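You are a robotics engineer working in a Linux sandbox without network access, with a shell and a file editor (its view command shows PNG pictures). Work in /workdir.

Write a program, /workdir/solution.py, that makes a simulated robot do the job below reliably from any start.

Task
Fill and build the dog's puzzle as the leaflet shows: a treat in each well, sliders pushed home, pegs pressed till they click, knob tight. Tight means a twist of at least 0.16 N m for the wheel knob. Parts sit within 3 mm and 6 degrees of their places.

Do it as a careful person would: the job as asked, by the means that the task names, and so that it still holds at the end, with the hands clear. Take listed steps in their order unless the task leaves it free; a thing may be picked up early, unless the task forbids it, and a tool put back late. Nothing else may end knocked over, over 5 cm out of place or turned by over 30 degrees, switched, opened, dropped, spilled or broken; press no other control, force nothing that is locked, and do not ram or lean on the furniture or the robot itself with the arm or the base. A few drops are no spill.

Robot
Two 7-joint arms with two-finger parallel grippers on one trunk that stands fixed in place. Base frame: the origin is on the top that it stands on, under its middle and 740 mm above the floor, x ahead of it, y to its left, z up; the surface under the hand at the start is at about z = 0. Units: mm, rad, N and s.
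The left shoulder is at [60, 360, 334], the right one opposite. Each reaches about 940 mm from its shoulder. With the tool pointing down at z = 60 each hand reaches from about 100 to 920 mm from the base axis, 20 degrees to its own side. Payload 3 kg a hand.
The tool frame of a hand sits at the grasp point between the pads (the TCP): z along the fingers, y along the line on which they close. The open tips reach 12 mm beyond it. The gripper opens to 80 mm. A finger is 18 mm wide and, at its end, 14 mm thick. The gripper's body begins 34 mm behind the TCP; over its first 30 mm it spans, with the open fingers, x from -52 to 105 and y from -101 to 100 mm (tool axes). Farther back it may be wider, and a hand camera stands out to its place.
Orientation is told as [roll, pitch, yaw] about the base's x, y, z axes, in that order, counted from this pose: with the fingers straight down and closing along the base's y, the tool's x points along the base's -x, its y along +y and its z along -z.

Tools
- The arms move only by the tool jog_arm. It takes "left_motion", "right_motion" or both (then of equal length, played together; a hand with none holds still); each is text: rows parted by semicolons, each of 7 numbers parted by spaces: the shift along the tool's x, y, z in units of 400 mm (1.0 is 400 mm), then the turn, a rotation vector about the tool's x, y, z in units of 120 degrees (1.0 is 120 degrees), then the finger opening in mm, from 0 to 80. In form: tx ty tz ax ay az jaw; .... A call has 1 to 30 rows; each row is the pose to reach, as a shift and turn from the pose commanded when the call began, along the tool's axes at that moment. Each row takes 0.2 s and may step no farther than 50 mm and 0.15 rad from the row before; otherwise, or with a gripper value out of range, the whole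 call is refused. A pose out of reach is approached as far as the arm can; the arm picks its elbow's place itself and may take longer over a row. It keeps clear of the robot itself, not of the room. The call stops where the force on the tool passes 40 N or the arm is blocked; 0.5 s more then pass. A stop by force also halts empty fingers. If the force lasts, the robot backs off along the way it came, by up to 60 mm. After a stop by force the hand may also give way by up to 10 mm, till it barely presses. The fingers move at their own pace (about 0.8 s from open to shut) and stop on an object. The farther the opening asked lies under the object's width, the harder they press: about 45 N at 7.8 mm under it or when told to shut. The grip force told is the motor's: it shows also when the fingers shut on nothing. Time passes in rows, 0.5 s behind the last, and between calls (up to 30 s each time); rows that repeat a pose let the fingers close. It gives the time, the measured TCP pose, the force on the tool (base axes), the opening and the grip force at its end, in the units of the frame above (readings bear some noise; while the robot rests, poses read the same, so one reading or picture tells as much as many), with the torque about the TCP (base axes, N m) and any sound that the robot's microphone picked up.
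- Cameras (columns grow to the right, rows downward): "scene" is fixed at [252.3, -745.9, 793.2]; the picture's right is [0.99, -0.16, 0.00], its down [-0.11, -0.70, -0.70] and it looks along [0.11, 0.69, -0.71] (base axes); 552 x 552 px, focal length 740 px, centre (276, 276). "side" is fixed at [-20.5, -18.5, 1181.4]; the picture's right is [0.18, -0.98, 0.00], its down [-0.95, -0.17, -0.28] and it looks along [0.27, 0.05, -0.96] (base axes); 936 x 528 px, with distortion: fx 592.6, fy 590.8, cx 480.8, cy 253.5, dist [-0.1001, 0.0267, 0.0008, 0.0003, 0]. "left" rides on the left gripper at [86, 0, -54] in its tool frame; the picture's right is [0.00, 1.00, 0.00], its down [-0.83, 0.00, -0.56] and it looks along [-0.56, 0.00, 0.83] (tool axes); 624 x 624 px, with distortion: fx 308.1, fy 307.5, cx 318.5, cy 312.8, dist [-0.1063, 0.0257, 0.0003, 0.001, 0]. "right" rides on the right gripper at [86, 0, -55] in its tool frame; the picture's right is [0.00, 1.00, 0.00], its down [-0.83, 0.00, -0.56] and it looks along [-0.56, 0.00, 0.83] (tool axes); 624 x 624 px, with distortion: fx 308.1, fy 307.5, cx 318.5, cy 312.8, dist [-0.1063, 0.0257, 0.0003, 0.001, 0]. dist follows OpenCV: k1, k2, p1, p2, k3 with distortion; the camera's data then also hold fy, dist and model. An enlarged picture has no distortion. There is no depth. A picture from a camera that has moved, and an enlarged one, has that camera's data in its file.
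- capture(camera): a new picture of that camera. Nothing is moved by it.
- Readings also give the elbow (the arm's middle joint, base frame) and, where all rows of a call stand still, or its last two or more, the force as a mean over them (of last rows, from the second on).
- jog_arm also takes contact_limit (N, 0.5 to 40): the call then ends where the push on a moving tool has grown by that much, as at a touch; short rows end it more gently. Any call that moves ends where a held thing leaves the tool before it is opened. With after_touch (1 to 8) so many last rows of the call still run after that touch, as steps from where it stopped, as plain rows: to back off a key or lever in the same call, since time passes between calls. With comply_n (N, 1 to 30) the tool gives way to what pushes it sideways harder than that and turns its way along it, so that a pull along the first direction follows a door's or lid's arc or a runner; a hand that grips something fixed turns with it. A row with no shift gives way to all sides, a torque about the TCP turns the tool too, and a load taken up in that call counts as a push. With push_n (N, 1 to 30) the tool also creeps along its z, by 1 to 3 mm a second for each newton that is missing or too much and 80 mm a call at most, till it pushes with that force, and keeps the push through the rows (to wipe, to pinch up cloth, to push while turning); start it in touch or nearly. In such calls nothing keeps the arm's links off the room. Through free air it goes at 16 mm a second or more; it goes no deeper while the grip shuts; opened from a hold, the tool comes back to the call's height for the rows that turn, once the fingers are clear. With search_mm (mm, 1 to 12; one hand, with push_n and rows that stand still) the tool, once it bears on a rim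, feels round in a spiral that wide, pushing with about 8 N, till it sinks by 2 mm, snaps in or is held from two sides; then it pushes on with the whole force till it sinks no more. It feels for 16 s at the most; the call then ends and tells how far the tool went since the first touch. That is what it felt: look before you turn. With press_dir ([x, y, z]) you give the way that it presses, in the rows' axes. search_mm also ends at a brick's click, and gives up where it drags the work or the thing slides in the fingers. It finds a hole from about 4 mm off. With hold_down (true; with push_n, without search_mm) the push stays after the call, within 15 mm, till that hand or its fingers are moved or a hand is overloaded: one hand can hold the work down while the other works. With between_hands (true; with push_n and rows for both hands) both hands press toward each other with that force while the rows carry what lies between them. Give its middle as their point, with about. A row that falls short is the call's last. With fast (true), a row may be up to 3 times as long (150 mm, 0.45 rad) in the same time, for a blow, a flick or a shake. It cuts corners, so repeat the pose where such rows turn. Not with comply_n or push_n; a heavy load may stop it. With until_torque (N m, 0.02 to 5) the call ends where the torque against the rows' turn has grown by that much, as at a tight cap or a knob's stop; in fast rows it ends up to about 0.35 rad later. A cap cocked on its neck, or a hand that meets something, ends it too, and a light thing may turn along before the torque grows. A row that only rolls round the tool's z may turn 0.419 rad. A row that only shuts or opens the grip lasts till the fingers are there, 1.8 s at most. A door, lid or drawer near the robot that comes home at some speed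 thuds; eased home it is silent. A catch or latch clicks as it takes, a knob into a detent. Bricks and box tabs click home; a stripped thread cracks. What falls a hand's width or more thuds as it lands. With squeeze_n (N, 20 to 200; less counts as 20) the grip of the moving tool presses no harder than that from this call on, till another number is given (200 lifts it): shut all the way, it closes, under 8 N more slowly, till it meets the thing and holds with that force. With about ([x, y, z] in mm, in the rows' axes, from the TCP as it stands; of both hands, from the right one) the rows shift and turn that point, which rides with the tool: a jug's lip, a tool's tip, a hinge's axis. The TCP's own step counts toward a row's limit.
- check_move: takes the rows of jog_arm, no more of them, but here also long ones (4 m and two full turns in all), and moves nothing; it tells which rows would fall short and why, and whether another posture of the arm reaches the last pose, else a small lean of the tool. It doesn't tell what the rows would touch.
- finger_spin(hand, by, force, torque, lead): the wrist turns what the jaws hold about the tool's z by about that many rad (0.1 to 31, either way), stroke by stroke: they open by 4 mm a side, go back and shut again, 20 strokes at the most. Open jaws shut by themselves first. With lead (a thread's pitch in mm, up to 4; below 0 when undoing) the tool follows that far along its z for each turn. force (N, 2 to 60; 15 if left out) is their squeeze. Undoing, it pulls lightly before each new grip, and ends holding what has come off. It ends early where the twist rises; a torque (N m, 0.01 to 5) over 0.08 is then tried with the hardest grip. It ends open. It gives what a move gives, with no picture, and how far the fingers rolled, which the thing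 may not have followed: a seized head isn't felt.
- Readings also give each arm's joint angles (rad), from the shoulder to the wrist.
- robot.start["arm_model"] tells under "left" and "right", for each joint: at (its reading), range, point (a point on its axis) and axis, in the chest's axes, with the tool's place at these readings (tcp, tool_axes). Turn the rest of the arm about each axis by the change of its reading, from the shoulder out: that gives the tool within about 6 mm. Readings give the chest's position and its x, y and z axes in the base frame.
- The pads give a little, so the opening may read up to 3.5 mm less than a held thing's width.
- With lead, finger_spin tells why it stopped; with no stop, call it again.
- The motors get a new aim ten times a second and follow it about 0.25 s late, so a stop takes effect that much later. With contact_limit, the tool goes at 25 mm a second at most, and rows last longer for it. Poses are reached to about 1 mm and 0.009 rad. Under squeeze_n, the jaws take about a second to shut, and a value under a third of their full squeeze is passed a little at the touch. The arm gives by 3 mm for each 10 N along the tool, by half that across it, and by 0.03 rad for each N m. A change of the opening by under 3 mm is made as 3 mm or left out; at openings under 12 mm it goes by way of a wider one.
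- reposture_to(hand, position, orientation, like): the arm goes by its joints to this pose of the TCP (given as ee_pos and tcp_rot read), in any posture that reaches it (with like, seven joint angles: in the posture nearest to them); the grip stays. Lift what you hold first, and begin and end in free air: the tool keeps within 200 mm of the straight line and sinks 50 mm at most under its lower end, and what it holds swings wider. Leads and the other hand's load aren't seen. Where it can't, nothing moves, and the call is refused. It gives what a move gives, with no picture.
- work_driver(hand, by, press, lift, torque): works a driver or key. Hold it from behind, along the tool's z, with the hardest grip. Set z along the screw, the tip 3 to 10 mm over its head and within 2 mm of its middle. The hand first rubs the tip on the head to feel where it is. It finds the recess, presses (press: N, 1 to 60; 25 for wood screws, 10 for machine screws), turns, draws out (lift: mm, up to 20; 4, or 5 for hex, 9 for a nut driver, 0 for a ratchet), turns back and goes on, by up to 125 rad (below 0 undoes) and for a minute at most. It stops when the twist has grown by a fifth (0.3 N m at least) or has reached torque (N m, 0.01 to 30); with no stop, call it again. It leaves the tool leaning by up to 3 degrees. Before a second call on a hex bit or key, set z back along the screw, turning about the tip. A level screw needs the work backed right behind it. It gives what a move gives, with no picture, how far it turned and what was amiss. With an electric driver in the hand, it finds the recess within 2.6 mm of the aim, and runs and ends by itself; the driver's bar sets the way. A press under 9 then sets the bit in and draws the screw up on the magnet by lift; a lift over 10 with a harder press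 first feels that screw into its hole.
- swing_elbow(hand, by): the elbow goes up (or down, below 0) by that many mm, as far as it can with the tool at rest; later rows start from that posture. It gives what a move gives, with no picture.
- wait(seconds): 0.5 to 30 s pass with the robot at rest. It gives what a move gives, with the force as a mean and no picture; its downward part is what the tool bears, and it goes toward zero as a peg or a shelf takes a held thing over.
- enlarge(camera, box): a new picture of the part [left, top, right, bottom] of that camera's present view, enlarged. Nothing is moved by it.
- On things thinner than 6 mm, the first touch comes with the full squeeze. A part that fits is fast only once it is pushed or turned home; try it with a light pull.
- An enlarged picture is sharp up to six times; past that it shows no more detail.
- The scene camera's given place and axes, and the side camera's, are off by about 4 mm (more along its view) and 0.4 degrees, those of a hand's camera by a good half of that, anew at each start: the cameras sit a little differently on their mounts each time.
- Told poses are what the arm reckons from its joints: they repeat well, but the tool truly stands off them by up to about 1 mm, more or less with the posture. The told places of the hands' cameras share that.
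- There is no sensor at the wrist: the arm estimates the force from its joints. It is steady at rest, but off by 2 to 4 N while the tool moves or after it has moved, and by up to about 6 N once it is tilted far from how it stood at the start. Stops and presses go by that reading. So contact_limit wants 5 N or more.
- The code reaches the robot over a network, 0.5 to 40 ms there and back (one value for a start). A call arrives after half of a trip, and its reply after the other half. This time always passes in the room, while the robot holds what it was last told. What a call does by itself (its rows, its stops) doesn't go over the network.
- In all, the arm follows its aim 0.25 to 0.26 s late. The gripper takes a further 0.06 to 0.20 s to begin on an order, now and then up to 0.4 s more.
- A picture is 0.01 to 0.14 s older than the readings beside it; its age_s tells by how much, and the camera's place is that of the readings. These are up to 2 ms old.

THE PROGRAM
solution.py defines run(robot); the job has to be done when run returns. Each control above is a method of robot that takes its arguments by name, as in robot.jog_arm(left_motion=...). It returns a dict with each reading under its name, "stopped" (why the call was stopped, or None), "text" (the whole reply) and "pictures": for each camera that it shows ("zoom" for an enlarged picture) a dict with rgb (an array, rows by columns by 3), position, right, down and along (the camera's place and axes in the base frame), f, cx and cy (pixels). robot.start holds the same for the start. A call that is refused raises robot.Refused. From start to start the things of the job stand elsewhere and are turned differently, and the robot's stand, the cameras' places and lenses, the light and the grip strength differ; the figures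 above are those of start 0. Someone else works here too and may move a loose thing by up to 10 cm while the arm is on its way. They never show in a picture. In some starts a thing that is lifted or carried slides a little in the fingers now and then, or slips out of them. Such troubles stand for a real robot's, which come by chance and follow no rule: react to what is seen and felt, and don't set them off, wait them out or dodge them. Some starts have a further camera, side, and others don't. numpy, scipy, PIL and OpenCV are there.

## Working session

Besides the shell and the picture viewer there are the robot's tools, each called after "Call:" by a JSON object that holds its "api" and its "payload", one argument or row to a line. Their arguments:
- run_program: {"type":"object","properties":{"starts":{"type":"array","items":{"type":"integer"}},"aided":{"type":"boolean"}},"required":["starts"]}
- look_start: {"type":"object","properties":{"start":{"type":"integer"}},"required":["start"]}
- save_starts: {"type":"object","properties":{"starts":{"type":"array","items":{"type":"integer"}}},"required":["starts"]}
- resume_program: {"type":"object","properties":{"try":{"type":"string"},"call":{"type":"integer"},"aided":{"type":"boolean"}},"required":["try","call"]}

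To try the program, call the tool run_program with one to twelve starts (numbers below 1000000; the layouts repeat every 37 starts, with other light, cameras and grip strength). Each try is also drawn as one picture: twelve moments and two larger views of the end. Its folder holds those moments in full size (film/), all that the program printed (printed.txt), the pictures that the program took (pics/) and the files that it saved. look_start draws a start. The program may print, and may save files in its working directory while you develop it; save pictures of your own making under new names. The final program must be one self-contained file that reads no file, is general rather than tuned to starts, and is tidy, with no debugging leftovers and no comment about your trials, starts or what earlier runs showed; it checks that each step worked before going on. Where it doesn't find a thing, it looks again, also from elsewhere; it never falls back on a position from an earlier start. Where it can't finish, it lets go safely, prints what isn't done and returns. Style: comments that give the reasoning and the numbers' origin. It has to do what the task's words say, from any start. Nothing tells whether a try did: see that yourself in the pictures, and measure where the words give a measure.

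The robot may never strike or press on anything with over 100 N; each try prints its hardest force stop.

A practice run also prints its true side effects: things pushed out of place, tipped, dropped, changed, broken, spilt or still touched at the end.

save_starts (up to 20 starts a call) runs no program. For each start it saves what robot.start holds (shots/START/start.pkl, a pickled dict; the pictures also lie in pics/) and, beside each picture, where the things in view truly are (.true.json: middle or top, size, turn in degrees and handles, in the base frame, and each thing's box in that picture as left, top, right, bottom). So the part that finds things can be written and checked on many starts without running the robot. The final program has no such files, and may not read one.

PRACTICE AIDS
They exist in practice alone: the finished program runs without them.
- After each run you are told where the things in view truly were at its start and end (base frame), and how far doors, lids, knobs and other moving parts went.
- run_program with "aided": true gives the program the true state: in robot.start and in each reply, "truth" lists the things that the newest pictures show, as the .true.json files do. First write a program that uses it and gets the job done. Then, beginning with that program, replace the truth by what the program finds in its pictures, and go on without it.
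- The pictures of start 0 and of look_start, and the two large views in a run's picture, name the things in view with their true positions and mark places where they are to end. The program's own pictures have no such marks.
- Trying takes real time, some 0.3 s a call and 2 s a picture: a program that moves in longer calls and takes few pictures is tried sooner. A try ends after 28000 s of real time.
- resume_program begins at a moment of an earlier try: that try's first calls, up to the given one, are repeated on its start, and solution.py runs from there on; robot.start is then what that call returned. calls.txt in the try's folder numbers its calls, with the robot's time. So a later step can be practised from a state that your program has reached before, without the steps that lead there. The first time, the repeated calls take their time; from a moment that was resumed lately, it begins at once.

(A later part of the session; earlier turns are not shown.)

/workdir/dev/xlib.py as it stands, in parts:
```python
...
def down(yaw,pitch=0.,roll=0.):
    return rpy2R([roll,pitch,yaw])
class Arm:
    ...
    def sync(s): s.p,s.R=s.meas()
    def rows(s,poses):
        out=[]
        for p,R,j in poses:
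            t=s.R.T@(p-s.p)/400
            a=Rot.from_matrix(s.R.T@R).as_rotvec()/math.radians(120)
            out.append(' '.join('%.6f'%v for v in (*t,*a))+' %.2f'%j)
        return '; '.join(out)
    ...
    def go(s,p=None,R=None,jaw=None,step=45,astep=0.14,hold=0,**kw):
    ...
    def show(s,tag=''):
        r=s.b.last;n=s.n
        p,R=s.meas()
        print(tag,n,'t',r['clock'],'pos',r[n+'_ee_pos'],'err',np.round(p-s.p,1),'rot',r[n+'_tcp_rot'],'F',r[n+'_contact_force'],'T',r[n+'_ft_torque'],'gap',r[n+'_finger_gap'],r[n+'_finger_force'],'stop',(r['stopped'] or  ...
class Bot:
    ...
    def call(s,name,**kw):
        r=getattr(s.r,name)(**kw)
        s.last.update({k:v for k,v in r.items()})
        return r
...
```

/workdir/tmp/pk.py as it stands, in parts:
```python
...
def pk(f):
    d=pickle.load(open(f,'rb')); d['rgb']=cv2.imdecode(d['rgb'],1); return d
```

Call:
{"api": "run_program", "payload": {
  "starts": [0,37,74,111],
  "aided": true
}}

```text
start 0: the program ran to its end; ended at 73 s after 66 calls; force stops 0; side effects: none; picture: runs/014_start0/film.png
truly, at the start (base frame, mm): puzzle board middle [388.0, 20.0, 37.0], turned -90.0 degrees; round dog treat middle [565.0, 263.0, 8.0], turned 44.0 degrees; round dog treat middle [369.0, 200.0, 11.0], turned -3.0 degrees; round dog treat middle [570.0, 72.0, 8.0], turned 163.0 degrees; round dog treat middle [138.0, 262.0, 8.0], turned -97.0 degrees; round dog treat middle [184.0, 343.0, 8.0], turned -36.0 degrees; round dog treat middle [479.0, 378.0, 8.0], turned -174.0 degrees; round dog treat middle [214.0, 102.0, 8.0], turned 12.0 degrees; round dog treat middle [234.0, 54.0, 8.0], turned 79.0 degrees; window wheel middle [479.0, 261.0, 11.0], turned -86.0 degrees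; wheel collar middle [575.0, 531.0, 5.0], turned -65.0 degrees; puzzle slider middle [537.0, -69.0, 14.0], turned -169.0 degrees; puzzle slider middle [378.0, -194.0, 14.0], turned 78.0 degrees; red cone middle [555.0, -332.0, 21.0], turned 95.0 degrees; yellow cone middle [538.0, -207.0, 21.0], turned 9.0 degrees; blue cone middle [296.0, -319.0, 21.0], turned 71.0 degrees
truly, at the end (base frame, mm): puzzle board middle [388.0, 20.0, 37.0], turned -90.0 degrees; round dog treat middle [565.0, 263.0, 8.0], turned 44.0 degrees; round dog treat middle [369.0, 200.0, 11.0], turned -3.0 degrees; round dog treat middle [570.0, 72.0, 8.0], turned 163.0 degrees; round dog treat middle [138.0, 262.0, 8.0], turned -97.0 degrees; round dog treat middle [184.0, 343.0, 8.0], turned -36.0 degrees; round dog treat middle [479.0, 378.0, 8.0], turned -174.0 degrees; round dog treat middle [214.0, 102.0, 8.0], turned 12.0 degrees; round dog treat middle [234.0, 54.0, 8.0], turned 79.0 degrees; window wheel middle [479.0, 261.0, 11.0], turned -86.0 degrees; wheel collar middle [575.0, 531.0, 5.0], turned -65.0 degrees; puzzle slider middle [537.0, -69.0, 14.0], turned -169.0 degrees; puzzle slider middle [379.0, -196.0, 14.0], turned 73.0 degrees; red cone middle [555.0, -332.0, 21.0], turned 95.0 degrees; yellow cone middle [538.0, -207.0, 21.0], turned 9.0 degrees; blue cone middle [296.0, -319.0, 21.0], turned 71.0 degrees

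start 37: the program crashed; ended at 23 s after 21 calls; force stops 0; side effects: none; picture: runs/014_start37/film.png
truly, at the start (base frame, mm): puzzle board middle [388.0, 20.0, 37.0], turned -90.0 degrees; round dog treat middle [565.0, 263.0, 8.0], turned 44.0 degrees; round dog treat middle [369.0, 200.0, 11.0], turned -3.0 degrees; round dog treat middle [570.0, 72.0, 8.0], turned 163.0 degrees; round dog treat middle [138.0, 262.0, 8.0], turned -97.0 degrees; round dog treat middle [184.0, 343.0, 8.0], turned -36.0 degrees; round dog treat middle [479.0, 378.0, 8.0], turned -174.0 degrees; round dog treat middle [214.0, 102.0, 8.0], turned 12.0 degrees; round dog treat middle [234.0, 54.0, 8.0], turned 79.0 degrees; window wheel middle [479.0, 261.0, 11.0], turned -86.0 degrees; wheel collar middle [575.0, 531.0, 5.0], turned -65.0 degrees; puzzle slider middle [537.0, -69.0, 14.0], turned -169.0 degrees; puzzle slider middle [378.0, -194.0, 14.0], turned 78.0 degrees; red cone middle [555.0, -332.0, 21.0], turned 95.0 degrees; yellow cone middle [538.0, -207.0, 21.0], turned 9.0 degrees; blue cone middle [296.0, -319.0, 21.0], turned 71.0 degrees
truly, at the end (base frame, mm): puzzle board middle [388.0, 20.0, 37.0], turned -90.0 degrees; round dog treat middle [565.0, 263.0, 8.0], turned 44.0 degrees; round dog treat middle [369.0, 200.0, 11.0], turned -3.0 degrees; round dog treat middle [570.0, 72.0, 8.0], turned 163.0 degrees; round dog treat middle [138.0, 262.0, 8.0], turned -97.0 degrees; round dog treat middle [184.0, 343.0, 8.0], turned -36.0 degrees; round dog treat middle [479.0, 378.0, 8.0], turned -174.0 degrees; round dog treat middle [214.0, 102.0, 8.0], turned 12.0 degrees; round dog treat middle [234.0, 54.0, 8.0], turned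 79.0 degrees; window wheel middle [479.0, 261.0, 11.0], turned -86.0 degrees; wheel collar middle [575.0, 531.0, 5.0], turned -65.0 degrees; puzzle slider middle [537.0, -69.0, 14.0], turned -169.0 degrees; puzzle slider middle [378.0, -194.0, 14.0], turned 78.0 degrees; red cone middle [555.0, -332.0, 21.0], turned 95.0 degrees; yellow cone middle [538.0, -207.0, 21.0], turned 9.0 degrees; blue cone middle [296.0, -319.0, 21.0], turned 71.0 degrees
Traceback (most recent call last):
  File "solution.py", line 181, in run
    if k==582: peg(b,-28)
               ~~~^^^^^^^
  File "solution.py", line 122, in peg
    A.go([*Q,80],R); p=b.pic('right'); zoomat(b,'right',[*Q,9],70,p)
                                       ~~~~~~^^^^^^^^^^^^^^^^^^^^^^^
  File "solution.py", line 68, in zoomat
    return b.zoom(cam,[u-half,v-half,u+half,v+half])
           ~~~~~~^^^^^^^^^^^^^^^^^^^^^^^^^^^^^^^^^^^
  File "solution.py", line 49, in zoom
    def zoom(s,cam,box): return s.call('enlarge',camera=cam,box=[int(v) for v in box])['pictures']['zoom']
                                ~~~~~~^^^^^^^^^^^^^^^^^^^^^^^^^^^^^^^^^^^^^^^^^^^^^^^^
  File "solution.py", line 45, in call
    r=getattr(s.r,name)(**kw)
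Refused: 8398 is not a number from 0 to 624

start 74: the program ran to its end; ended at 21 s after 20 calls; force stops 0; side effects: none; picture: runs/014_start74/film.png
truly, at the start (base frame, mm): puzzle board middle [388.0, 20.0, 37.0], turned -90.0 degrees; round dog treat middle [565.0, 262.0, 8.0], turned 44.0 degrees; round dog treat middle [369.0, 200.0, 11.0], turned -3.0 degrees; round dog treat middle [570.0, 71.0, 8.0], turned 163.0 degrees; round dog treat middle [139.0, 262.0, 8.0], turned -97.0 degrees; round dog treat middle [184.0, 343.0, 8.0], turned -36.0 degrees; round dog treat middle [479.0, 378.0, 8.0], turned -174.0 degrees; round dog treat middle [214.0, 102.0, 8.0], turned 12.0 degrees; round dog treat middle [234.0, 54.0, 8.0], turned 79.0 degrees; window wheel middle [479.0, 261.0, 11.0], turned -86.0 degrees; wheel collar middle [576.0, 531.0, 5.0], turned -65.0 degrees; puzzle slider middle [537.0, -69.0, 14.0], turned -169.0 degrees; puzzle slider middle [378.0, -194.0, 14.0], turned 78.0 degrees; red cone middle [554.0, -333.0, 21.0], turned 95.0 degrees; yellow cone middle [538.0, -207.0, 21.0], turned 9.0 degrees; blue cone middle [296.0, -319.0, 21.0], turned 71.0 degrees
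truly, at the end (base frame, mm): puzzle board middle [388.0, 20.0, 37.0], turned -90.0 degrees; round dog treat middle [565.0, 262.0, 8.0], turned 44.0 degrees; round dog treat middle [369.0, 200.0, 11.0], turned -3.0 degrees; round dog treat middle [570.0, 71.0, 8.0], turned 163.0 degrees; round dog treat middle [139.0, 262.0, 8.0], turned -97.0 degrees; round dog treat middle [184.0, 343.0, 8.0], turned -36.0 degrees; round dog treat middle [479.0, 378.0, 8.0], turned -174.0 degrees; round dog treat middle [214.0, 102.0, 8.0], turned 12.0 degrees; round dog treat middle [234.0, 54.0, 8.0], turned 79.0 degrees; window wheel middle [479.0, 261.0, 11.0], turned -86.0 degrees; wheel collar middle [576.0, 531.0, 5.0], turned -65.0 degrees; puzzle slider middle [537.0, -69.0, 14.0], turned -169.0 degrees; puzzle slider middle [370.0, -99.0, 45.0], turned 90.0 degrees; red cone middle [554.0, -333.0, 21.0], turned 95.0 degrees; yellow cone middle [538.0, -207.0, 21.0], turned 9.0 degrees; blue cone middle [296.0, -319.0, 21.0], turned 71.0 degrees

start 111: the program ran to its end; ended at 102 s after 53 calls; force stops 1, the hardest at 40 N; side effects: none; picture: runs/014_start111/film.png
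truly, at the start (base frame, mm): puzzle board middle [388.0, 20.0, 37.0], turned -90.0 degrees; round dog treat middle [565.0, 263.0, 8.0], turned 44.0 degrees; round dog treat middle [369.0, 200.0, 11.0], turned -3.0 degrees; round dog treat middle [570.0, 72.0, 8.0], turned 163.0 degrees; round dog treat middle [138.0, 262.0, 8.0], turned -97.0 degrees; round dog treat middle [184.0, 343.0, 8.0], turned -36.0 degrees; round dog treat middle [479.0, 378.0, 8.0], turned -174.0 degrees; round dog treat middle [214.0, 102.0, 8.0], turned 12.0 degrees; round dog treat middle [234.0, 54.0, 8.0], turned 79.0 degrees; window wheel middle [479.0, 261.0, 11.0], turned -86.0 degrees; wheel collar middle [575.0, 531.0, 5.0], turned -65.0 degrees; puzzle slider middle [537.0, -69.0, 14.0], turned -169.0 degrees; puzzle slider middle [378.0, -194.0, 14.0], turned 78.0 degrees; red cone middle [555.0, -332.0, 21.0], turned 95.0 degrees; yellow cone middle [538.0, -207.0, 21.0], turned 9.0 degrees; blue cone middle [296.0, -319.0, 21.0], turned 71.0 degrees
truly, at the end (base frame, mm): puzzle board middle [385.0, 21.0, 37.0], turned -90.0 degrees; round dog treat middle [565.0, 263.0, 8.0], turned 44.0 degrees; round dog treat middle [369.0, 200.0, 11.0], turned -3.0 degrees; round dog treat middle [570.0, 72.0, 8.0], turned 163.0 degrees; round dog treat middle [138.0, 262.0, 8.0], turned -97.0 degrees; round dog treat middle [184.0, 343.0, 8.0], turned -36.0 degrees; round dog treat middle [479.0, 378.0, 8.0], turned -174.0 degrees; round dog treat middle [214.0, 102.0, 8.0], turned 12.0 degrees; round dog treat middle [234.0, 54.0, 8.0], turned 79.0 degrees; window wheel middle [425.0, 21.0, 42.0], turned -75.0 degrees; wheel collar middle [622.0, 479.0, 5.0], turned -62.0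 degrees; puzzle slider middle [537.0, -69.0, 14.0], turned -169.0 degrees; puzzle slider middle [378.0, -194.0, 14.0], turned 78.0 degrees; red cone middle [555.0, -332.0, 21.0], turned 95.0 degrees; yellow cone middle [538.0, -207.0, 21.0], turned 9.0 degrees; blue cone middle [296.0, -319.0, 21.0], turned 71.0 degrees
```

```bash
cd /workdir; for s in 0 37 74 111; do echo "--- $s"; cut -c1-330 runs/014_start$s/log.txt; done; ls runs/014_start0/pics
```

```text
--- 0
grip right t 11.3 pos [341.7, -255.2, 13.8] err [-4.  -0.4  0.5] rot [-0.002, -0.003, -0.71] F [-0.5, 0.4, -0.3] T [0.0, -0.17, 0.01] gap 16.6 26.5 stop 
at right t 34.8 pos [433.2, -515.5, 15.9] err [13.2  4.5  0.4] rot [-0.007, 0.873, 0.063] F [-1.1, -1.7, 1.8] T [0.19, -0.27, -0.02] gap 29.6 0.0 stop 
grip right t 36.2 pos [433.2, -515.5, 15.9] err [13.2  4.5  0.4] rot [-0.007, 0.873, 0.063] F [-1.0, -1.8, 1.8] T [0.16, -0.25, -0.01] gap 16.9 25.4 stop 
tip [17.4670537  -2.05389966 31.58454576] axis [0.64125598 0.06830993 0.76428039]
above right t 42.2 pos [364.3, -103.7, 127.4] err [-13.6   1.2   1. ] rot [-0.007, -0.696, 1.635] F [-0.3, -1.0, 0.9] T [-0.03, -0.27, 0.23] gap 16.9 25.1 stop 
hover right t 44.7 pos [377.7, -104.6, 72.7] err [-0.2  0.3  0.3] rot [0.003, -0.696, 1.572] F [-0.9, 0.3, 0.2] T [-0.25, -0.04, -0.13] gap 16.9 25.5 stop 
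touch right t 48.5 pos [377.3, -104.8, 58.1] err [-0.6  0.1  0.7] rot [0.003, -0.696, 1.572] F [0.0, 0.0, -0.2] T [-0.21, -0.11, 0.12] gap 16.9 25.2 stop 
tip at [-0.74910959  0.05230148 -8.34206528]
top right t 56.9 pos [380.1, -96.8, 60.2] err [0.1 1.2 0.2] rot [0.002, -0.005, 1.571] F [-0.7, -0.6, 0.3] T [-0.14, -0.21, -0.12] gap 0.0 17.5 stop 
press right t 57.8 pos [380.2, -97.1, 59.1] err [0.2 0.9 0.1] rot [0.002, -0.005, 1.571] F [-0.3, -0.7, 0.2] T [-0.13, -0.22, -0.1] gap 0.0 17.0 stop 
press right t 58.8 pos [380.0, -96.8, 58.0] err [0.  1.2 0. ] rot [0.002, -0.005, 1.571] F [0.0, -0.4, -0.3] T [-0.04, -0.07, -0.16] gap 0.0 16.9 stop 
press right t 59.7 pos [380.0, -97.0, 57.3] err [0.  1.  0.3] rot [0.002, -0.005, 1.571] F [0.5, 0.2, 0.2] T [-0.11, 0.04, -0.08] gap 0.0 17.4 stop 
press right t 60.6 pos [379.8, -96.9, 55.9] err [-0.2  1.1 -0.1] rot [0.002, -0.005, 1.571] F [0.2, 0.1, 0.4] T [-0.19, 0.03, 0.02] gap 0.0 16.7 stop 
press right t 61.6 pos [380.3, -96.9, 55.1] err [0.3 1.1 0.1] rot [0.002, -0.005, 1.571] F [0.1, 0.6, -0.2] T [-0.25, 0.15, -0.04] gap 0.0 17.2 stop 
press right t 62.5 pos [380.5, -96.9, 54.2] err [0.5 1.1 0.2] rot [0.002, -0.005, 1.571] F [-0.3, -0.3, -0.2] T [-0.13, 0.06, -0.05] gap 0.0 16.9 stop 
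press right t 63.5 pos [380.0, -96.8, 53.1] err [0.  1.2 0.1] rot [0.002, -0.005, 1.571] F [-0.5, -0.9, -0.6] T [0.01, 0.05, -0.01] gap 0.0 17.0 stop 
press right t 64.4 pos [380.3, -96.8, 52.2] err [0.3 1.2 0.2] rot [0.002, -0.005, 1.571] F [-1.0, -0.8, -0.4] T [0.01, 0.03, -0.05] gap 0.0 17.7 stop 
press right t 65.3 pos [380.2, -96.7, 51.0] err [0.2 1.3 0. ] rot [0.002, -0.005, 1.571] F [-1.1, -0.7, 0.0] T [-0.06, -0.12, -0.05] gap 0.0 17.5 stop 
press right t 66.3 pos [380.3, -96.8, 50.2] err [0.3 1.2 0.2] rot [0.002, -0.005, 1.571] F [-0.9, 0.0, -0.5] T [-0.15, -0.11, -0.02] gap 0.0 17.5 stop 
press right t 67.2 pos [380.3, -96.8, 49.0] err [0.3 1.2 0. ] rot [0.002, -0.005, 1.571] F [-0.9, 0.1, -0.5] T [-0.17, -0.13, -0.09] gap 0.0 17.1 stop 
press right t 68.2 pos [380.3, -96.7, 47.9] err [ 0.3  1.3 -0.1] rot [0.002, -0.005, 1.571] F [-0.6, 0.4, -0.6] T [-0.21, -0.1, -0.18] gap 0.0 17.3 stop 
press right t 69.1 pos [380.1, -96.7, 46.9] err [ 0.1  1.3 -0.1] rot [0.002, -0.005, 1.571] F [0.5, 0.1, -0.4] T [-0.13, -0.05, -0.11] gap 0.0 16.9 stop 
press right t 70.0 pos [380.2, -96.8, 46.1] err [0.2 1.2 0.1] rot [0.002, -0.005, 1.571] F [0.6, 0.0, -0.1] T [-0.14, -0.05, -0.07] gap 0.0 16.8 stop 
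press right t 71.0 pos [380.3, -96.7, 45.0] err [0.3 1.3 0. ] rot [0.002, -0.005, 1.571] F [0.8, -0.3, 0.3] T [-0.08, -0.09, 0.01] gap 0.0 17.6 stop 
press right t 71.9 pos [380.1, -96.6, 44.0] err [0.1 1.4 0. ] rot [0.002, -0.005, 1.571] F [-0.2, 0.4, 0.0] T [-0.12, -0.1, -0.1] gap 0.0 17.9 stop 
   truth puzzle board [388.0, 20.0, 37.0] -90.0 0
--- 37
grip right t 10.4 pos [300.7, -258.9, 24.7] err [-45.   -4.1  11.4] rot [0.0, 0.0, -0.021] F [-0.3, 0.4, -0.2] T [-0.04, -0.1, 0.15] gap 0.0 3.6 stop 
--- 74
grip right t 6.4 pos [378.2, -194.1, 22.3] err [ 0.2 -0.1  0.3] rot [-0.002, -0.002, -0.208] F [-0.1, 2.1, 0.9] T [-0.2, -0.1, 0.01] gap 13.4 30.1 stop 
hover -2 right t 10.9 pos [343.7, -99.8, 61.9] err [ 0.7  0.2 -0.1] rot [-0.005, 0.0, 0.005] F [-1.5, 1.6, 0.7] T [-0.07, -0.19, 0.1] gap 13.4 29.8 stop 
search right t 14.7 pos [344.6, -98.3, 53.1] err [0. 0. 0.] rot [0.002, -0.002, -0.002] F [0.4, -0.2, 1.2] T [-0.08, 0.03, 0.23] gap 13.4 29.4 stop stopped in row 2 (right hand): it sank and bears again, or is held from two
   >> the right tool went since the first touch: [1.2, 1.4, -6.9]
   truth puzzle slider [345.0, -98.0, 45.0] 90.0 0
   truth puzzle slider [345.0, -98.0, 45.0] 90.0 0
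   truth puzzle board [388.0, 20.0, 37.0] -90.0 0
up right t 15.7 pos [344.6, -98.3, 56.2] err [0.  0.  0.6] rot [0.002, -0.002, -0.002] F [0.4, 0.0, 0.6] T [-0.07, 0.02, 0.06] gap 13.4 29.8 stop 
slide -25 right t 17.3 pos [362.8, -98.3, 55.6] err [-0.2  0.   0. ] rot [0.002, -0.002, -0.002] F [-0.7, 1.4, 1.8] T [-0.37, -0.21, 0.26] gap 13.4 30.0 stop 
   truth puzzle slider [363.0, -98.0, 47.0] 90.0 0
   truth puzzle board [388.0, 20.0, 37.0] -90.0 0
slide -15 right t 18.4 pos [371.4, -98.9, 54.8] err [-1.6 -0.6 -0.8] rot [0.0, 0.003, 0.0] F [-7.3, 0.5, 2.5] T [-0.28, -0.19, 0.19] gap 13.4 29.8 stop 
   truth puzzle slider [371.0, -99.0, 46.0] 90.0 0
   truth puzzle board [388.0, 20.0, 37.0] -90.0 0
   truth puzzle slider [370.0, -99.0, 45.0] 90.0 0
--- 111
grip left t 6.8 pos [479.3, 260.7, 20.4] err [ 0.3 -0.3 -0.2] rot [0.0, -0.002, 0.07] F [-0.1, -1.3, 0.3] T [0.21, 0.05, -0.07] gap 29.4 26.2 stop 
hover wheel left t 13.2 pos [428.4, 20.6, 102.2] err [-0.1 -0.7  0.2] rot [0.0, 0.0, 0.0] F [0.0, 0.3, 0.1] T [-0.04, 0.07, 0.09] gap 29.4 26.5 stop 
   truth window wheel [428.0, 21.0, 93.0] -90.0 0
   truth wheel collar [575.0, 531.0, 5.0] -65.0 0
   truth puzzle board [388.0, 20.0, 37.0] -90.0 0
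search left t 24.7 pos [427.4, 20.1, 49.4] err [0. 0. 0.] rot [0.0, 0.0, -0.029] F [-4.7, -1.6, 3.1] T [0.03, 0.05, 0.05] gap 28.3 25.8 stop stopped in row 2 (left hand): it sank and bears again, or is held from two 
   >> the left tool went since the first touch: [-1.1, 0.0, -1.7]
   truth window wheel [427.0, 20.0, 42.0] -75.0 0
   truth wheel collar [575.0, 531.0, 5.0] -65.0 0
   truth puzzle board [387.0, 20.0, 37.0] -90.0 0
grip left t 35.5 pos [575.5, 530.7, 14.8] err [ 0.5 -0.3  0.3] rot [0.0, 0.002, -0.003] F [0.1, 0.9, 0.3] T [0.09, 0.06, 0.12] gap 0.6 0.1 stop 
hover collar left t 41.6 pos [425.8, 21.1, 96.0] err [ 0.3 -0.2  0. ] rot [0.0, 0.001, 0.005] F [-0.1, -1.1, 0.5] T [0.05, 0.07, 0.07] gap 0.6 0.0 stop 
   truth wheel collar [622.0, 479.0, 5.0] -62.0 0
   truth puzzle board [387.0, 20.0, 37.0] -90.0 0
search left t 47.8 pos [423.5, 24.8, 86.6] err [0. 0. 0.] rot [0.0, -0.002, 0.0] F [-1.1, 1.3, 2.3] T [-0.1, -0.06, -0.01] gap 0.0 0.2 stop stopped in row 2 (left hand): the force on the tool passed its limit at 40 
   >> the left tool went since the first touch: [-2.2, 3.8, 0.0]
   truth wheel collar [622.0, 479.0, 5.0] -62.0 0
   truth puzzle board [387.0, 20.0, 37.0] -90.0 0
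grip left t 56.9 pos [594.4, 396.5, 16.9] err [0.4 0.  0.2] rot [0.0, -0.002, 0.0] F [-0.4, 1.0, 1.6] T [-0.15, 0.02, 0.13] gap 32.5 26.7 stop 
hover knob left t 64.1 pos [427.9, 18.8, 97.3] err [-0.3  0.  -0.7] rot [0.0, -0.002, 0.0] F [-0.4, 0.6, -0.3] T [0.06, -0.02, 0.12] gap 31.9 25.1 stop 
   truth puzzle board [387.0, 20.0, 37.0] -90.0 0
search left t 72.4 pos [424.4, 20.6, 86.7] err [0. 0. 0.] rot [-0.003, 0.001, 0.005] F [-0.4, -0.7, 0.9] T [0.1, -0.01, 0.06] gap 31.9 24.7 stop stopped in row 2 (left hand): it sank and bears again, or is held from two 
   >> the left tool went since the first touch: [-4.2, 2.0, -4.1]
   truth puzzle board [387.0, 21.0, 37.0] -90.0 0
shut left t 76.5 pos [425.7, 20.8, 87.1] err [1.3 0.2 0.4] rot [0.0, 0.0, 1.7] F [3.2, 0.9, 0.3] T [-0.02, 0.01, -0.01] gap 33.0 25.9 stop 
turn left t 81.9 pos [425.4, 20.5, 86.2] err [0. 0. 0.] rot [0.003, 0.002, -2.814] F [3.9, 0.5, 4.0] T [-0.04, 0.16, 0.15] gap 33.0 25.8 stop 
   truth puzzle board [386.0, 21.0, 37.0] -90.0 0
back left t 85.4 pos [424.8, 20.6, 84.7] err [-0.6  0.1 -1.5] rot [0.006, -0.007, 1.713] F [-0.2, -0.4, -0.1] T [0.01, 0.01, 0.12] gap 42.0 0.1 stop 
shut left t 86.6 pos [425.0, 20.7, 84.6] err [-0.4  0.2 -1.6] rot [-0.002, -0.004, 1.705] F [0.5, -0.5, 0.6] T [-0.02, 0.06, -0.02] gap 32.2 25.5 stop 
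turn left t 94.1 pos [424.9, 20.2, 83.5] err [0. 0. 0.] rot [0.0, 0.0, -2.815] F [0.9, 0.3, 0.5] T [0.01, 0.04, 0.27] gap 32.2 24.9 stop stopped in row 11 (left hand): the torque grew by the amount asked; the com
   truth puzzle board [385.0, 20.0, 37.0] -90.0 0
spin left t 100.1 pos [425.0, 20.5, 83.3] err [0. 0. 0.] rot [-0.003, 0.0, 2.471] F [0.3, -0.1, 0.8] T [-0.01, 0.02, 0.0] gap 49.3 0.1 stop 
   >> fingers rolled: 0.995 | strokes: 1
000_left.json
000_left.png
000_right.json
000_right.png
000_scene.json
000_scene.png
000_side.json
000_side.png
002_right.json
002_right.png
011_right.json
011_right.png
012_zoom.json
012_zoom.png
021_right.json
021_right.png
026_right.json
026_right.png
027_zoom.json
027_zoom.png
033_right.json
033_right.png
034_zoom.json
034_zoom.png
041_right.json
041_right.png
042_zoom.json
042_zoom.png
043_side.json
043_side.png
044_zoom.json
044_zoom.png
047_right.json
047_right.png
048_zoom.json
048_zoom.png
051_right.json
051_right.png
054_right.json
054_right.png
055_zoom.json
055_zoom.png
077_right.json
077_right.png
```

```bash
cd /workdir; ls runs/014_start37; cut -c1-420 runs/014_start37/calls.txt | head -30; echo; cut -c1-200 runs/014_start0/calls.txt | sed -n 1,30p
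```

```text
calls.txt
film
film.png
log.txt
pics
printed.txt
solution.py
1 4.3 s jog_arm
2 4.4 s capture
3 5.1 s jog_arm
4 6.4 s jog_arm
5 7.9 s jog_arm
6 8.6 s jog_arm
7 10.4 s jog_arm
8 11.6 s jog_arm
9 11.6 s capture
10 11.7 s enlarge
11 14.8 s jog_arm
12 16.1 s jog_arm
13 17.4 s jog_arm
14 18.8 s jog_arm
15 19.7 s jog_arm
16 19.8 s capture
17 20.6 s jog_arm
18 21.3 s jog_arm
19 22.6 s jog_arm
20 22.7 s capture

1 4.5 s jog_arm
2 4.5 s capture
3 5.2 s jog_arm
4 7.0 s jog_arm
5 8.6 s jog_arm
6 9.8 s jog_arm
7 11.3 s jog_arm
8 12.6 s jog_arm
9 12.6 s capture
10 12.7 s enlarge
11 16.8 s jog_arm
12 19.7 s jog_arm
13 21.0 s jog_arm
14 22.4 s jog_arm
15 23.5 s jog_arm
16 24.5 s jog_arm
17 24.5 s capture
18 27.6 s jog_arm
19 30.5 s jog_arm
20 32.4 s jog_arm
21 32.5 s capture
22 32.5 s enlarge
23 33.5 s jog_arm
24 34.8 s jog_arm
25 36.2 s jog_arm
26 37.5 s jog_arm
27 37.5 s capture
28 37.5 s enlarge
29 40.7 s jog_arm
30 42.2 s jog_arm
```

View /workdir/runs/014_start37/film.png

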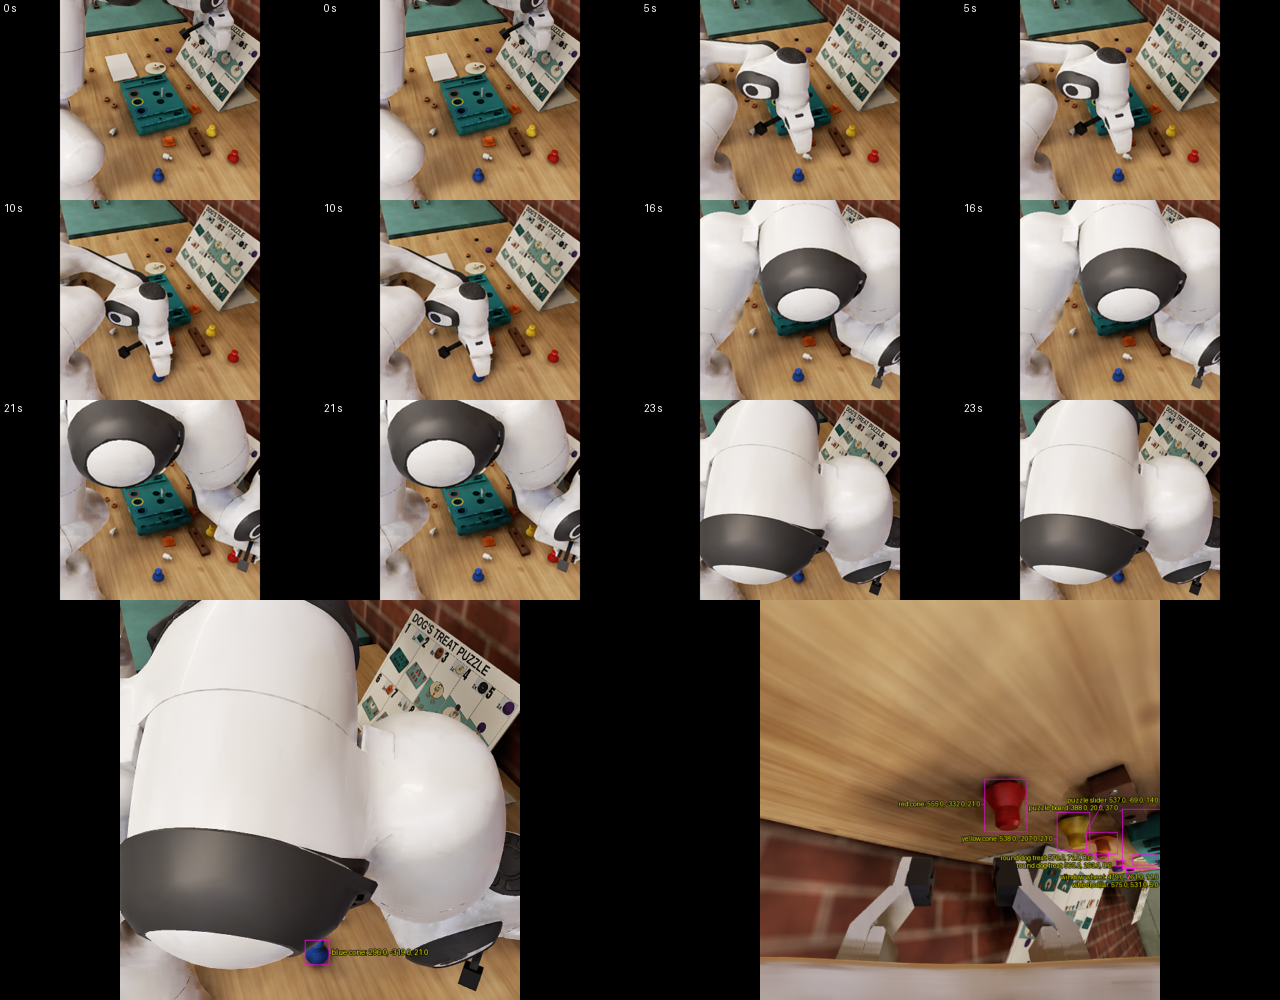

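```bash
cd /workdir; cat > dev/x3.py <<'E'
import sys
def chk(A,p,R,tag):
    r=A.b.call('check_move',**{A.n+'_motion':A.rows([(np.array(p,float),R,A.jaw)])}); print('CHECK',tag,r['text'][:600].replace('\n',' | '))
def mv(A,p,R,tag):
    chk(A,p,R,tag); r=A.go(p,R); A.show(tag); print('   ',r['text'].replace('\n',' | ')[:1500]); A.sync()
def run(robot):
    sys.stdout=open('log.txt','w',buffering=1)
    b=Bot(robot); A=b.R
    mv(A,[300,-259,150],down(0),'a')
    mv(A,[300,-259,130],down(0),'b')
    mv(A,[345.7,-254.8,130],down(-0.778),'c')
    mv(A,[345.7,-254.8,130],down(-0.778),'c2')
    mv(A,[420,-520,130],down(1.57),'d')
    mv(A,[420,-520,130],down(3.14),'e')
E
cat dev/xlib.py dev/x3.py > solution.py
```

```text
(no output)
```

Call:
{"api": "run_program", "payload": {
  "starts": [37]
}}

```text
start 37: the program ran to its end; ended at 15 s after 12 calls; force stops 0; side effects: none; picture: runs/015_start37/film.png
truly, at the start (base frame, mm): puzzle board middle [388.0, 20.0, 37.0], turned -90.0 degrees; round dog treat middle [565.0, 263.0, 8.0], turned 44.0 degrees; round dog treat middle [369.0, 200.0, 11.0], turned -3.0 degrees; round dog treat middle [570.0, 72.0, 8.0], turned 163.0 degrees; round dog treat middle [138.0, 262.0, 8.0], turned -97.0 degrees; round dog treat middle [184.0, 343.0, 8.0], turned -36.0 degrees; round dog treat middle [479.0, 378.0, 8.0], turned -174.0 degrees; round dog treat middle [214.0, 102.0, 8.0], turned 12.0 degrees; round dog treat middle [234.0, 54.0, 8.0], turned 79.0 degrees; window wheel middle [479.0, 261.0, 11.0], turned -86.0 degrees; wheel collar middle [575.0, 531.0, 5.0], turned -65.0 degrees; puzzle slider middle [537.0, -69.0, 14.0], turned -169.0 degrees; puzzle slider middle [378.0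, -194.0, 14.0], turned 78.0 degrees; red cone middle [555.0, -332.0, 21.0], turned 95.0 degrees; yellow cone middle [538.0, -207.0, 21.0], turned 9.0 degrees; blue cone middle [296.0, -319.0, 21.0], turned 71.0 degrees
truly, at the end (base frame, mm): puzzle board middle [388.0, 20.0, 37.0], turned -90.0 degrees; round dog treat middle [565.0, 263.0, 8.0], turned 44.0 degrees; round dog treat middle [369.0, 200.0, 11.0], turned -3.0 degrees; round dog treat middle [570.0, 72.0, 8.0], turned 163.0 degrees; round dog treat middle [138.0, 262.0, 8.0], turned -97.0 degrees; round dog treat middle [184.0, 343.0, 8.0], turned -36.0 degrees; round dog treat middle [479.0, 378.0, 8.0], turned -174.0 degrees; round dog treat middle [214.0, 102.0, 8.0], turned 12.0 degrees; round dog treat middle [234.0, 54.0, 8.0], turned 79.0 degrees; window wheel middle [479.0, 261.0, 11.0], turned -86.0 degrees; wheel collar middle [575.0, 531.0, 5.0], turned -65.0 degrees; puzzle slider middle [537.0, -69.0, 14.0], turned -169.0 degrees; puzzle slider middle [378.0, -194.0, 14.0], turned 78.0 degrees; red cone middle [555.0, -332.0, 21.0], turned 95.0 degrees; yellow cone middle [538.0, -207.0, 21.0], turned 9.0 degrees; blue cone middle [296.0, -319.0, 21.0], turned 71.0 degrees
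```

```bash
cd /workdir; d=$(ls -d runs/*_start37 | tail -1); echo $d; cat $d/log.txt | sed 's/left_[a-z_ ]*: [^|]*|//g'
```

```text
runs/015_start37
CHECK a every row is in reach
a right t 4.4 pos [299.9, -258.9, 149.6] err [-0.1  0.1 -0.4] rot [0.0, -0.003, 0.0] F [-1.4, -0.2, 0.4] T [0.09, -0.15, 0.18] gap 79.9 0.0 stop 
    clock: 4.4 |         right_ee_pos: [299.9, -258.9, 149.6] | right_tcp_rot: [0.0, -0.003, 0.0] | right_contact_force: [-1.4, -0.2, 0.4] | right_ft_torque: [0.09, -0.15, 0.18] | right_finger_gap: 79.9 | right_finger_force: 0.0 | right_joint angles: [-0.56, -1.401, 1.414, 3.033, 1.398, 1.415, -0.452] | right_elbow: [-159.0, -126.9, 399.9] | right joints allow a turn about the tool's z of: [2.443, -3.142] | chest position: [-0.0, -0.1, 334.1] | chest axes: [[1.0, 0.0, 0.0], [0.0, 1.0, 0.0], [0.0, 0.0, 1.0]]
CHECK b every row is in reach
b right t 5.2 pos [299.6, -258.8, 130.5] err [-0.4  0.2  0.5] rot [0.0, 0.002, -0.002] F [-0.3, -0.2, -0.2] T [0.13, -0.16, 0.11] gap 79.9 0.1 stop 
    clock: 5.2 |         right_ee_pos: [299.6, -258.8, 130.5] | right_tcp_rot: [0.0, 0.002, -0.002] | right_contact_force: [-0.3, -0.2, -0.2] | right_ft_torque: [0.13, -0.16, 0.11] | right_finger_gap: 79.9 | right_finger_force: 0.1 | right_joint angles: [-0.578, -1.395, 1.504, 3.032, 1.484, 1.403, -0.466] | right_elbow: [-155.1, -122.1, 395.1] | right joints allow a turn about the tool's z of: [2.443, -3.142] | chest position: [-0.0, -0.1, 334.1] | chest axes: [[1.0, 0.0, 0.0], [0.0, 1.0, 0.0], [0.0, 0.0, 1.0]]
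CHECK c right hand would fall short: row 1 (row 1: the arm would meet the robot's body; short by 4.0 mm and 0.07 rad; another posture of the arm reaches the last pose)
c right t 7.0 pos [342.4, -255.2, 130.0] err [-3.3 -0.4  0. ] rot [-0.005, 0.002, -0.712] F [-0.3, -0.7, -1.3] T [0.12, -0.12, -0.01] gap 79.9 0.1 stop 
    clock: 7.0 |         right_ee_pos: [342.4, -255.2, 130.0] | right_tcp_rot: [-0.005, 0.002, -0.712] | right_contact_force: [-0.3, -0.7, -1.3] | right_ft_torque: [0.12, -0.12, -0.01] | right_finger_gap: 79.9 | right_finger_force: 0.1 | right_joint angles: [-0.785, -1.272, 1.511, 2.902, 1.435, 1.297, 0.176] | right_elbow: [-93.8, -89.1, 431.9] | right hand out of reach, approached as far as the arm can: row 6 (row 6: the arm would meet the robot's body; short by 4.0 mm and 0.07 rad) | right joints allow a turn about the tool's z of: [0.0, -3.84] | chest position: [-0.0, -0.1, 334.1] | chest axes: [[1.0, 0.0, 0.0], [0.0, 1.0, 0.0], [0.0, 0.0, 1.0]]
CHECK c2 every row is in reach
c2 right t 8.1 pos [345.3, -254.8, 130.3] err [-0.4  0.   0.3] rot [0.007, 0.004, -0.775] F [0.1, -0.1, -1.3] T [-0.1, -0.04, 0.11] gap 79.9 0.0 stop 
    clock: 8.1 |         right_ee_pos: [345.3, -254.8, 130.3] | right_tcp_rot: [0.007, 0.004, -0.775] | right_contact_force: [0.1, -0.1, -1.3] | right_ft_torque: [-0.1, -0.04, 0.11] | right_finger_gap: 79.9 | right_finger_force: 0.0 | right_joint angles: [-0.787, -1.161, 1.492, 2.902, 1.4, 1.192, 0.243] | right_elbow: [-85.0, -99.1, 465.9] | right joints allow a turn about the tool's z of: [0.175, -5.411] | chest position: [-0.0, -0.1, 334.1] | chest axes: [[1.0, 0.0, 0.0], [0.0, 1.0, 0.0], [0.0, 0.0, 1.0]]
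CHECK d every row is in reach
d right t 12.4 pos [419.3, -520.4, 131.5] err [-0.7 -0.4  1.5] rot [-0.005, 0.005, 1.569] F [-0.4, -0.1, 0.4] T [0.06, 0.05, 0.06] gap 79.9 0.0 stop 
    clock: 12.4 |         right_ee_pos: [419.3, -520.4, 131.5] | right_tcp_rot: [-0.005, 0.005, 1.569] | right_contact_force: [-0.4, -0.1, 0.4] | right_ft_torque: [0.06, 0.05, 0.06] | right_finger_gap: 79.9 | right_finger_force: 0.0 | right_joint angles: [-1.841, -0.387, 1.56, 2.705, 0.766, 0.571, -2.527] | right_elbow: [171.0, -267.9, 627.1] | right joints allow a turn about the tool's z of: [4.887, -1.396] | chest position: [-0.0, -0.1, 334.1] | chest axes: [[1.0, 0.0, 0.0], [0.0, 1.0, 0.0], [0.0, 0.0, 1.0]]
CHECK e every row is in reach
e right t 15.4 pos [419.8, -519.7, 130.1] err [-0.2  0.3  0.1] rot [0.002, -0.004, 3.14] F [-0.3, -0.3, -0.2] T [0.1, -0.15, 0.15] gap 79.9 0.0 stop 
    clock: 15.4 |         right_ee_pos: [419.8, -519.7, 130.1] | right_tcp_rot: [0.002, -0.004, 3.14] | right_contact_force: [-0.3, -0.3, -0.2] | right_ft_torque: [0.1, -0.15, 0.15] | right_finger_gap: 79.9 | right_finger_force: 0.0 | right_joint angles: [-1.438, -0.065, 1.047, 2.747, 0.126, 0.433, -3.644] | right_elbow: [134.0, -371.2, 652.1] | right joints allow a turn about the tool's z of: [6.283, 0.0] | chest position: [-0.0, -0.1, 334.1] | chest axes: [[1.0, 0.0, 0.0], [0.0, 1.0, 0.0], [0.0, 0.0, 1.0]]
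```

```bash
cd /workdir; cat tmp/pk.py tmp/mont.py dev/xsurvey.py; ls runs/010_start7; python3 - <<'E'
import sys; sys.path.insert(0,'tmp')
from pk import pk
import cv2,numpy as np
ims=[pk(f'runs/{r}/{n}.pkl')['rgb'] for r in('010_start7','011_start20') for n in('sL0','sR0','cL1')]
m=np.vstack([np.hstack(ims[:3]),np.hstack(ims[3:])])
cv2.imwrite('tmp/m1.png',m[:,:,::-1])
E
```

```text
import pickle,cv2,numpy as np
def pk(f):
    d=pickle.load(open(f,'rb')); d['rgb']=cv2.imdecode(d['rgb'],1); return d
import cv2, numpy as np, sys, glob, os
def mont(files, cols, scale=1.0, out='tmp/m.png', labels=None):
    ims=[]
    for i,f in enumerate(files):
        im=cv2.imread(f) if isinstance(f,str) else f
        if im is None: continue
        im=cv2.resize(im,None,fx=scale,fy=scale,interpolation=cv2.INTER_AREA if scale<1 else cv2.INTER_CUBIC)
        lab=labels[i] if labels else (f[-30:] if isinstance(f,str) else '')
        cv2.putText(im,str(lab),(3,14),0,0.45,(0,255,255),1)
        ims.append(im)
    h=max(i.shape[0] for i in ims); w=max(i.shape[1] for i in ims)
    rows=(len(ims)+cols-1)//cols
    M=np.zeros((rows*h,cols*w,3),np.uint8)
    for k,im in enumerate(ims):
        M[(k//cols)*h:(k//cols)*h+im.shape[0],(k%cols)*w:(k%cols)*w+im.shape[1]]=im
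    cv2.imwrite(out,M)
if __name__=='__main__':
    mont(sys.argv[4:],int(sys.argv[2]),float(sys.argv[3]),sys.argv[1])
def run(robot):
    b=Bot(robot)
    bd=[t for t in robot.start['truth'] if 'board' in t['name']][0]['centre']
    both(b,[500,400,380],down(0,0.45),[500,-330,380],down(0,0.45)); b.L.show(); b.R.show()
    lpic(b,'left','sL0'); lpic(b,'right','sR0')
    for A,O,sg in((b.L,b.R,1),(b.R,b.L,-1)):
        phi=math.atan2(bd[1]-360*sg,bd[0]-60)
        if A is b.L: both(b,[bd[0],bd[1],200],down(phi+1.2),[480,-520,380],down(0,0.45))
        else: both(b,[480,560,380],down(0,0.45),[bd[0],bd[1],200],down(phi-1.2))
        A.show(); lpic(b,O.n,'s%s1'%O.n[0].upper())
        lpic(b,A.n,'c%s0'%A.n[0].upper())
        for k in(1,2):
            A.go(R=down(phi+sg*(1.2-1.45*k)),astep=0.4); A.show(); lpic(b,A.n,'c%s%d'%(A.n[0].upper(),k))
cL0.pkl
cL1.pkl
cL2.pkl
cR0.pkl
cR1.pkl
cR2.pkl
calls.txt
film
film.png
pics
printed.txt
sL0.pkl
sL1.pkl
sR0.pkl
sR1.pkl
solution.py
```

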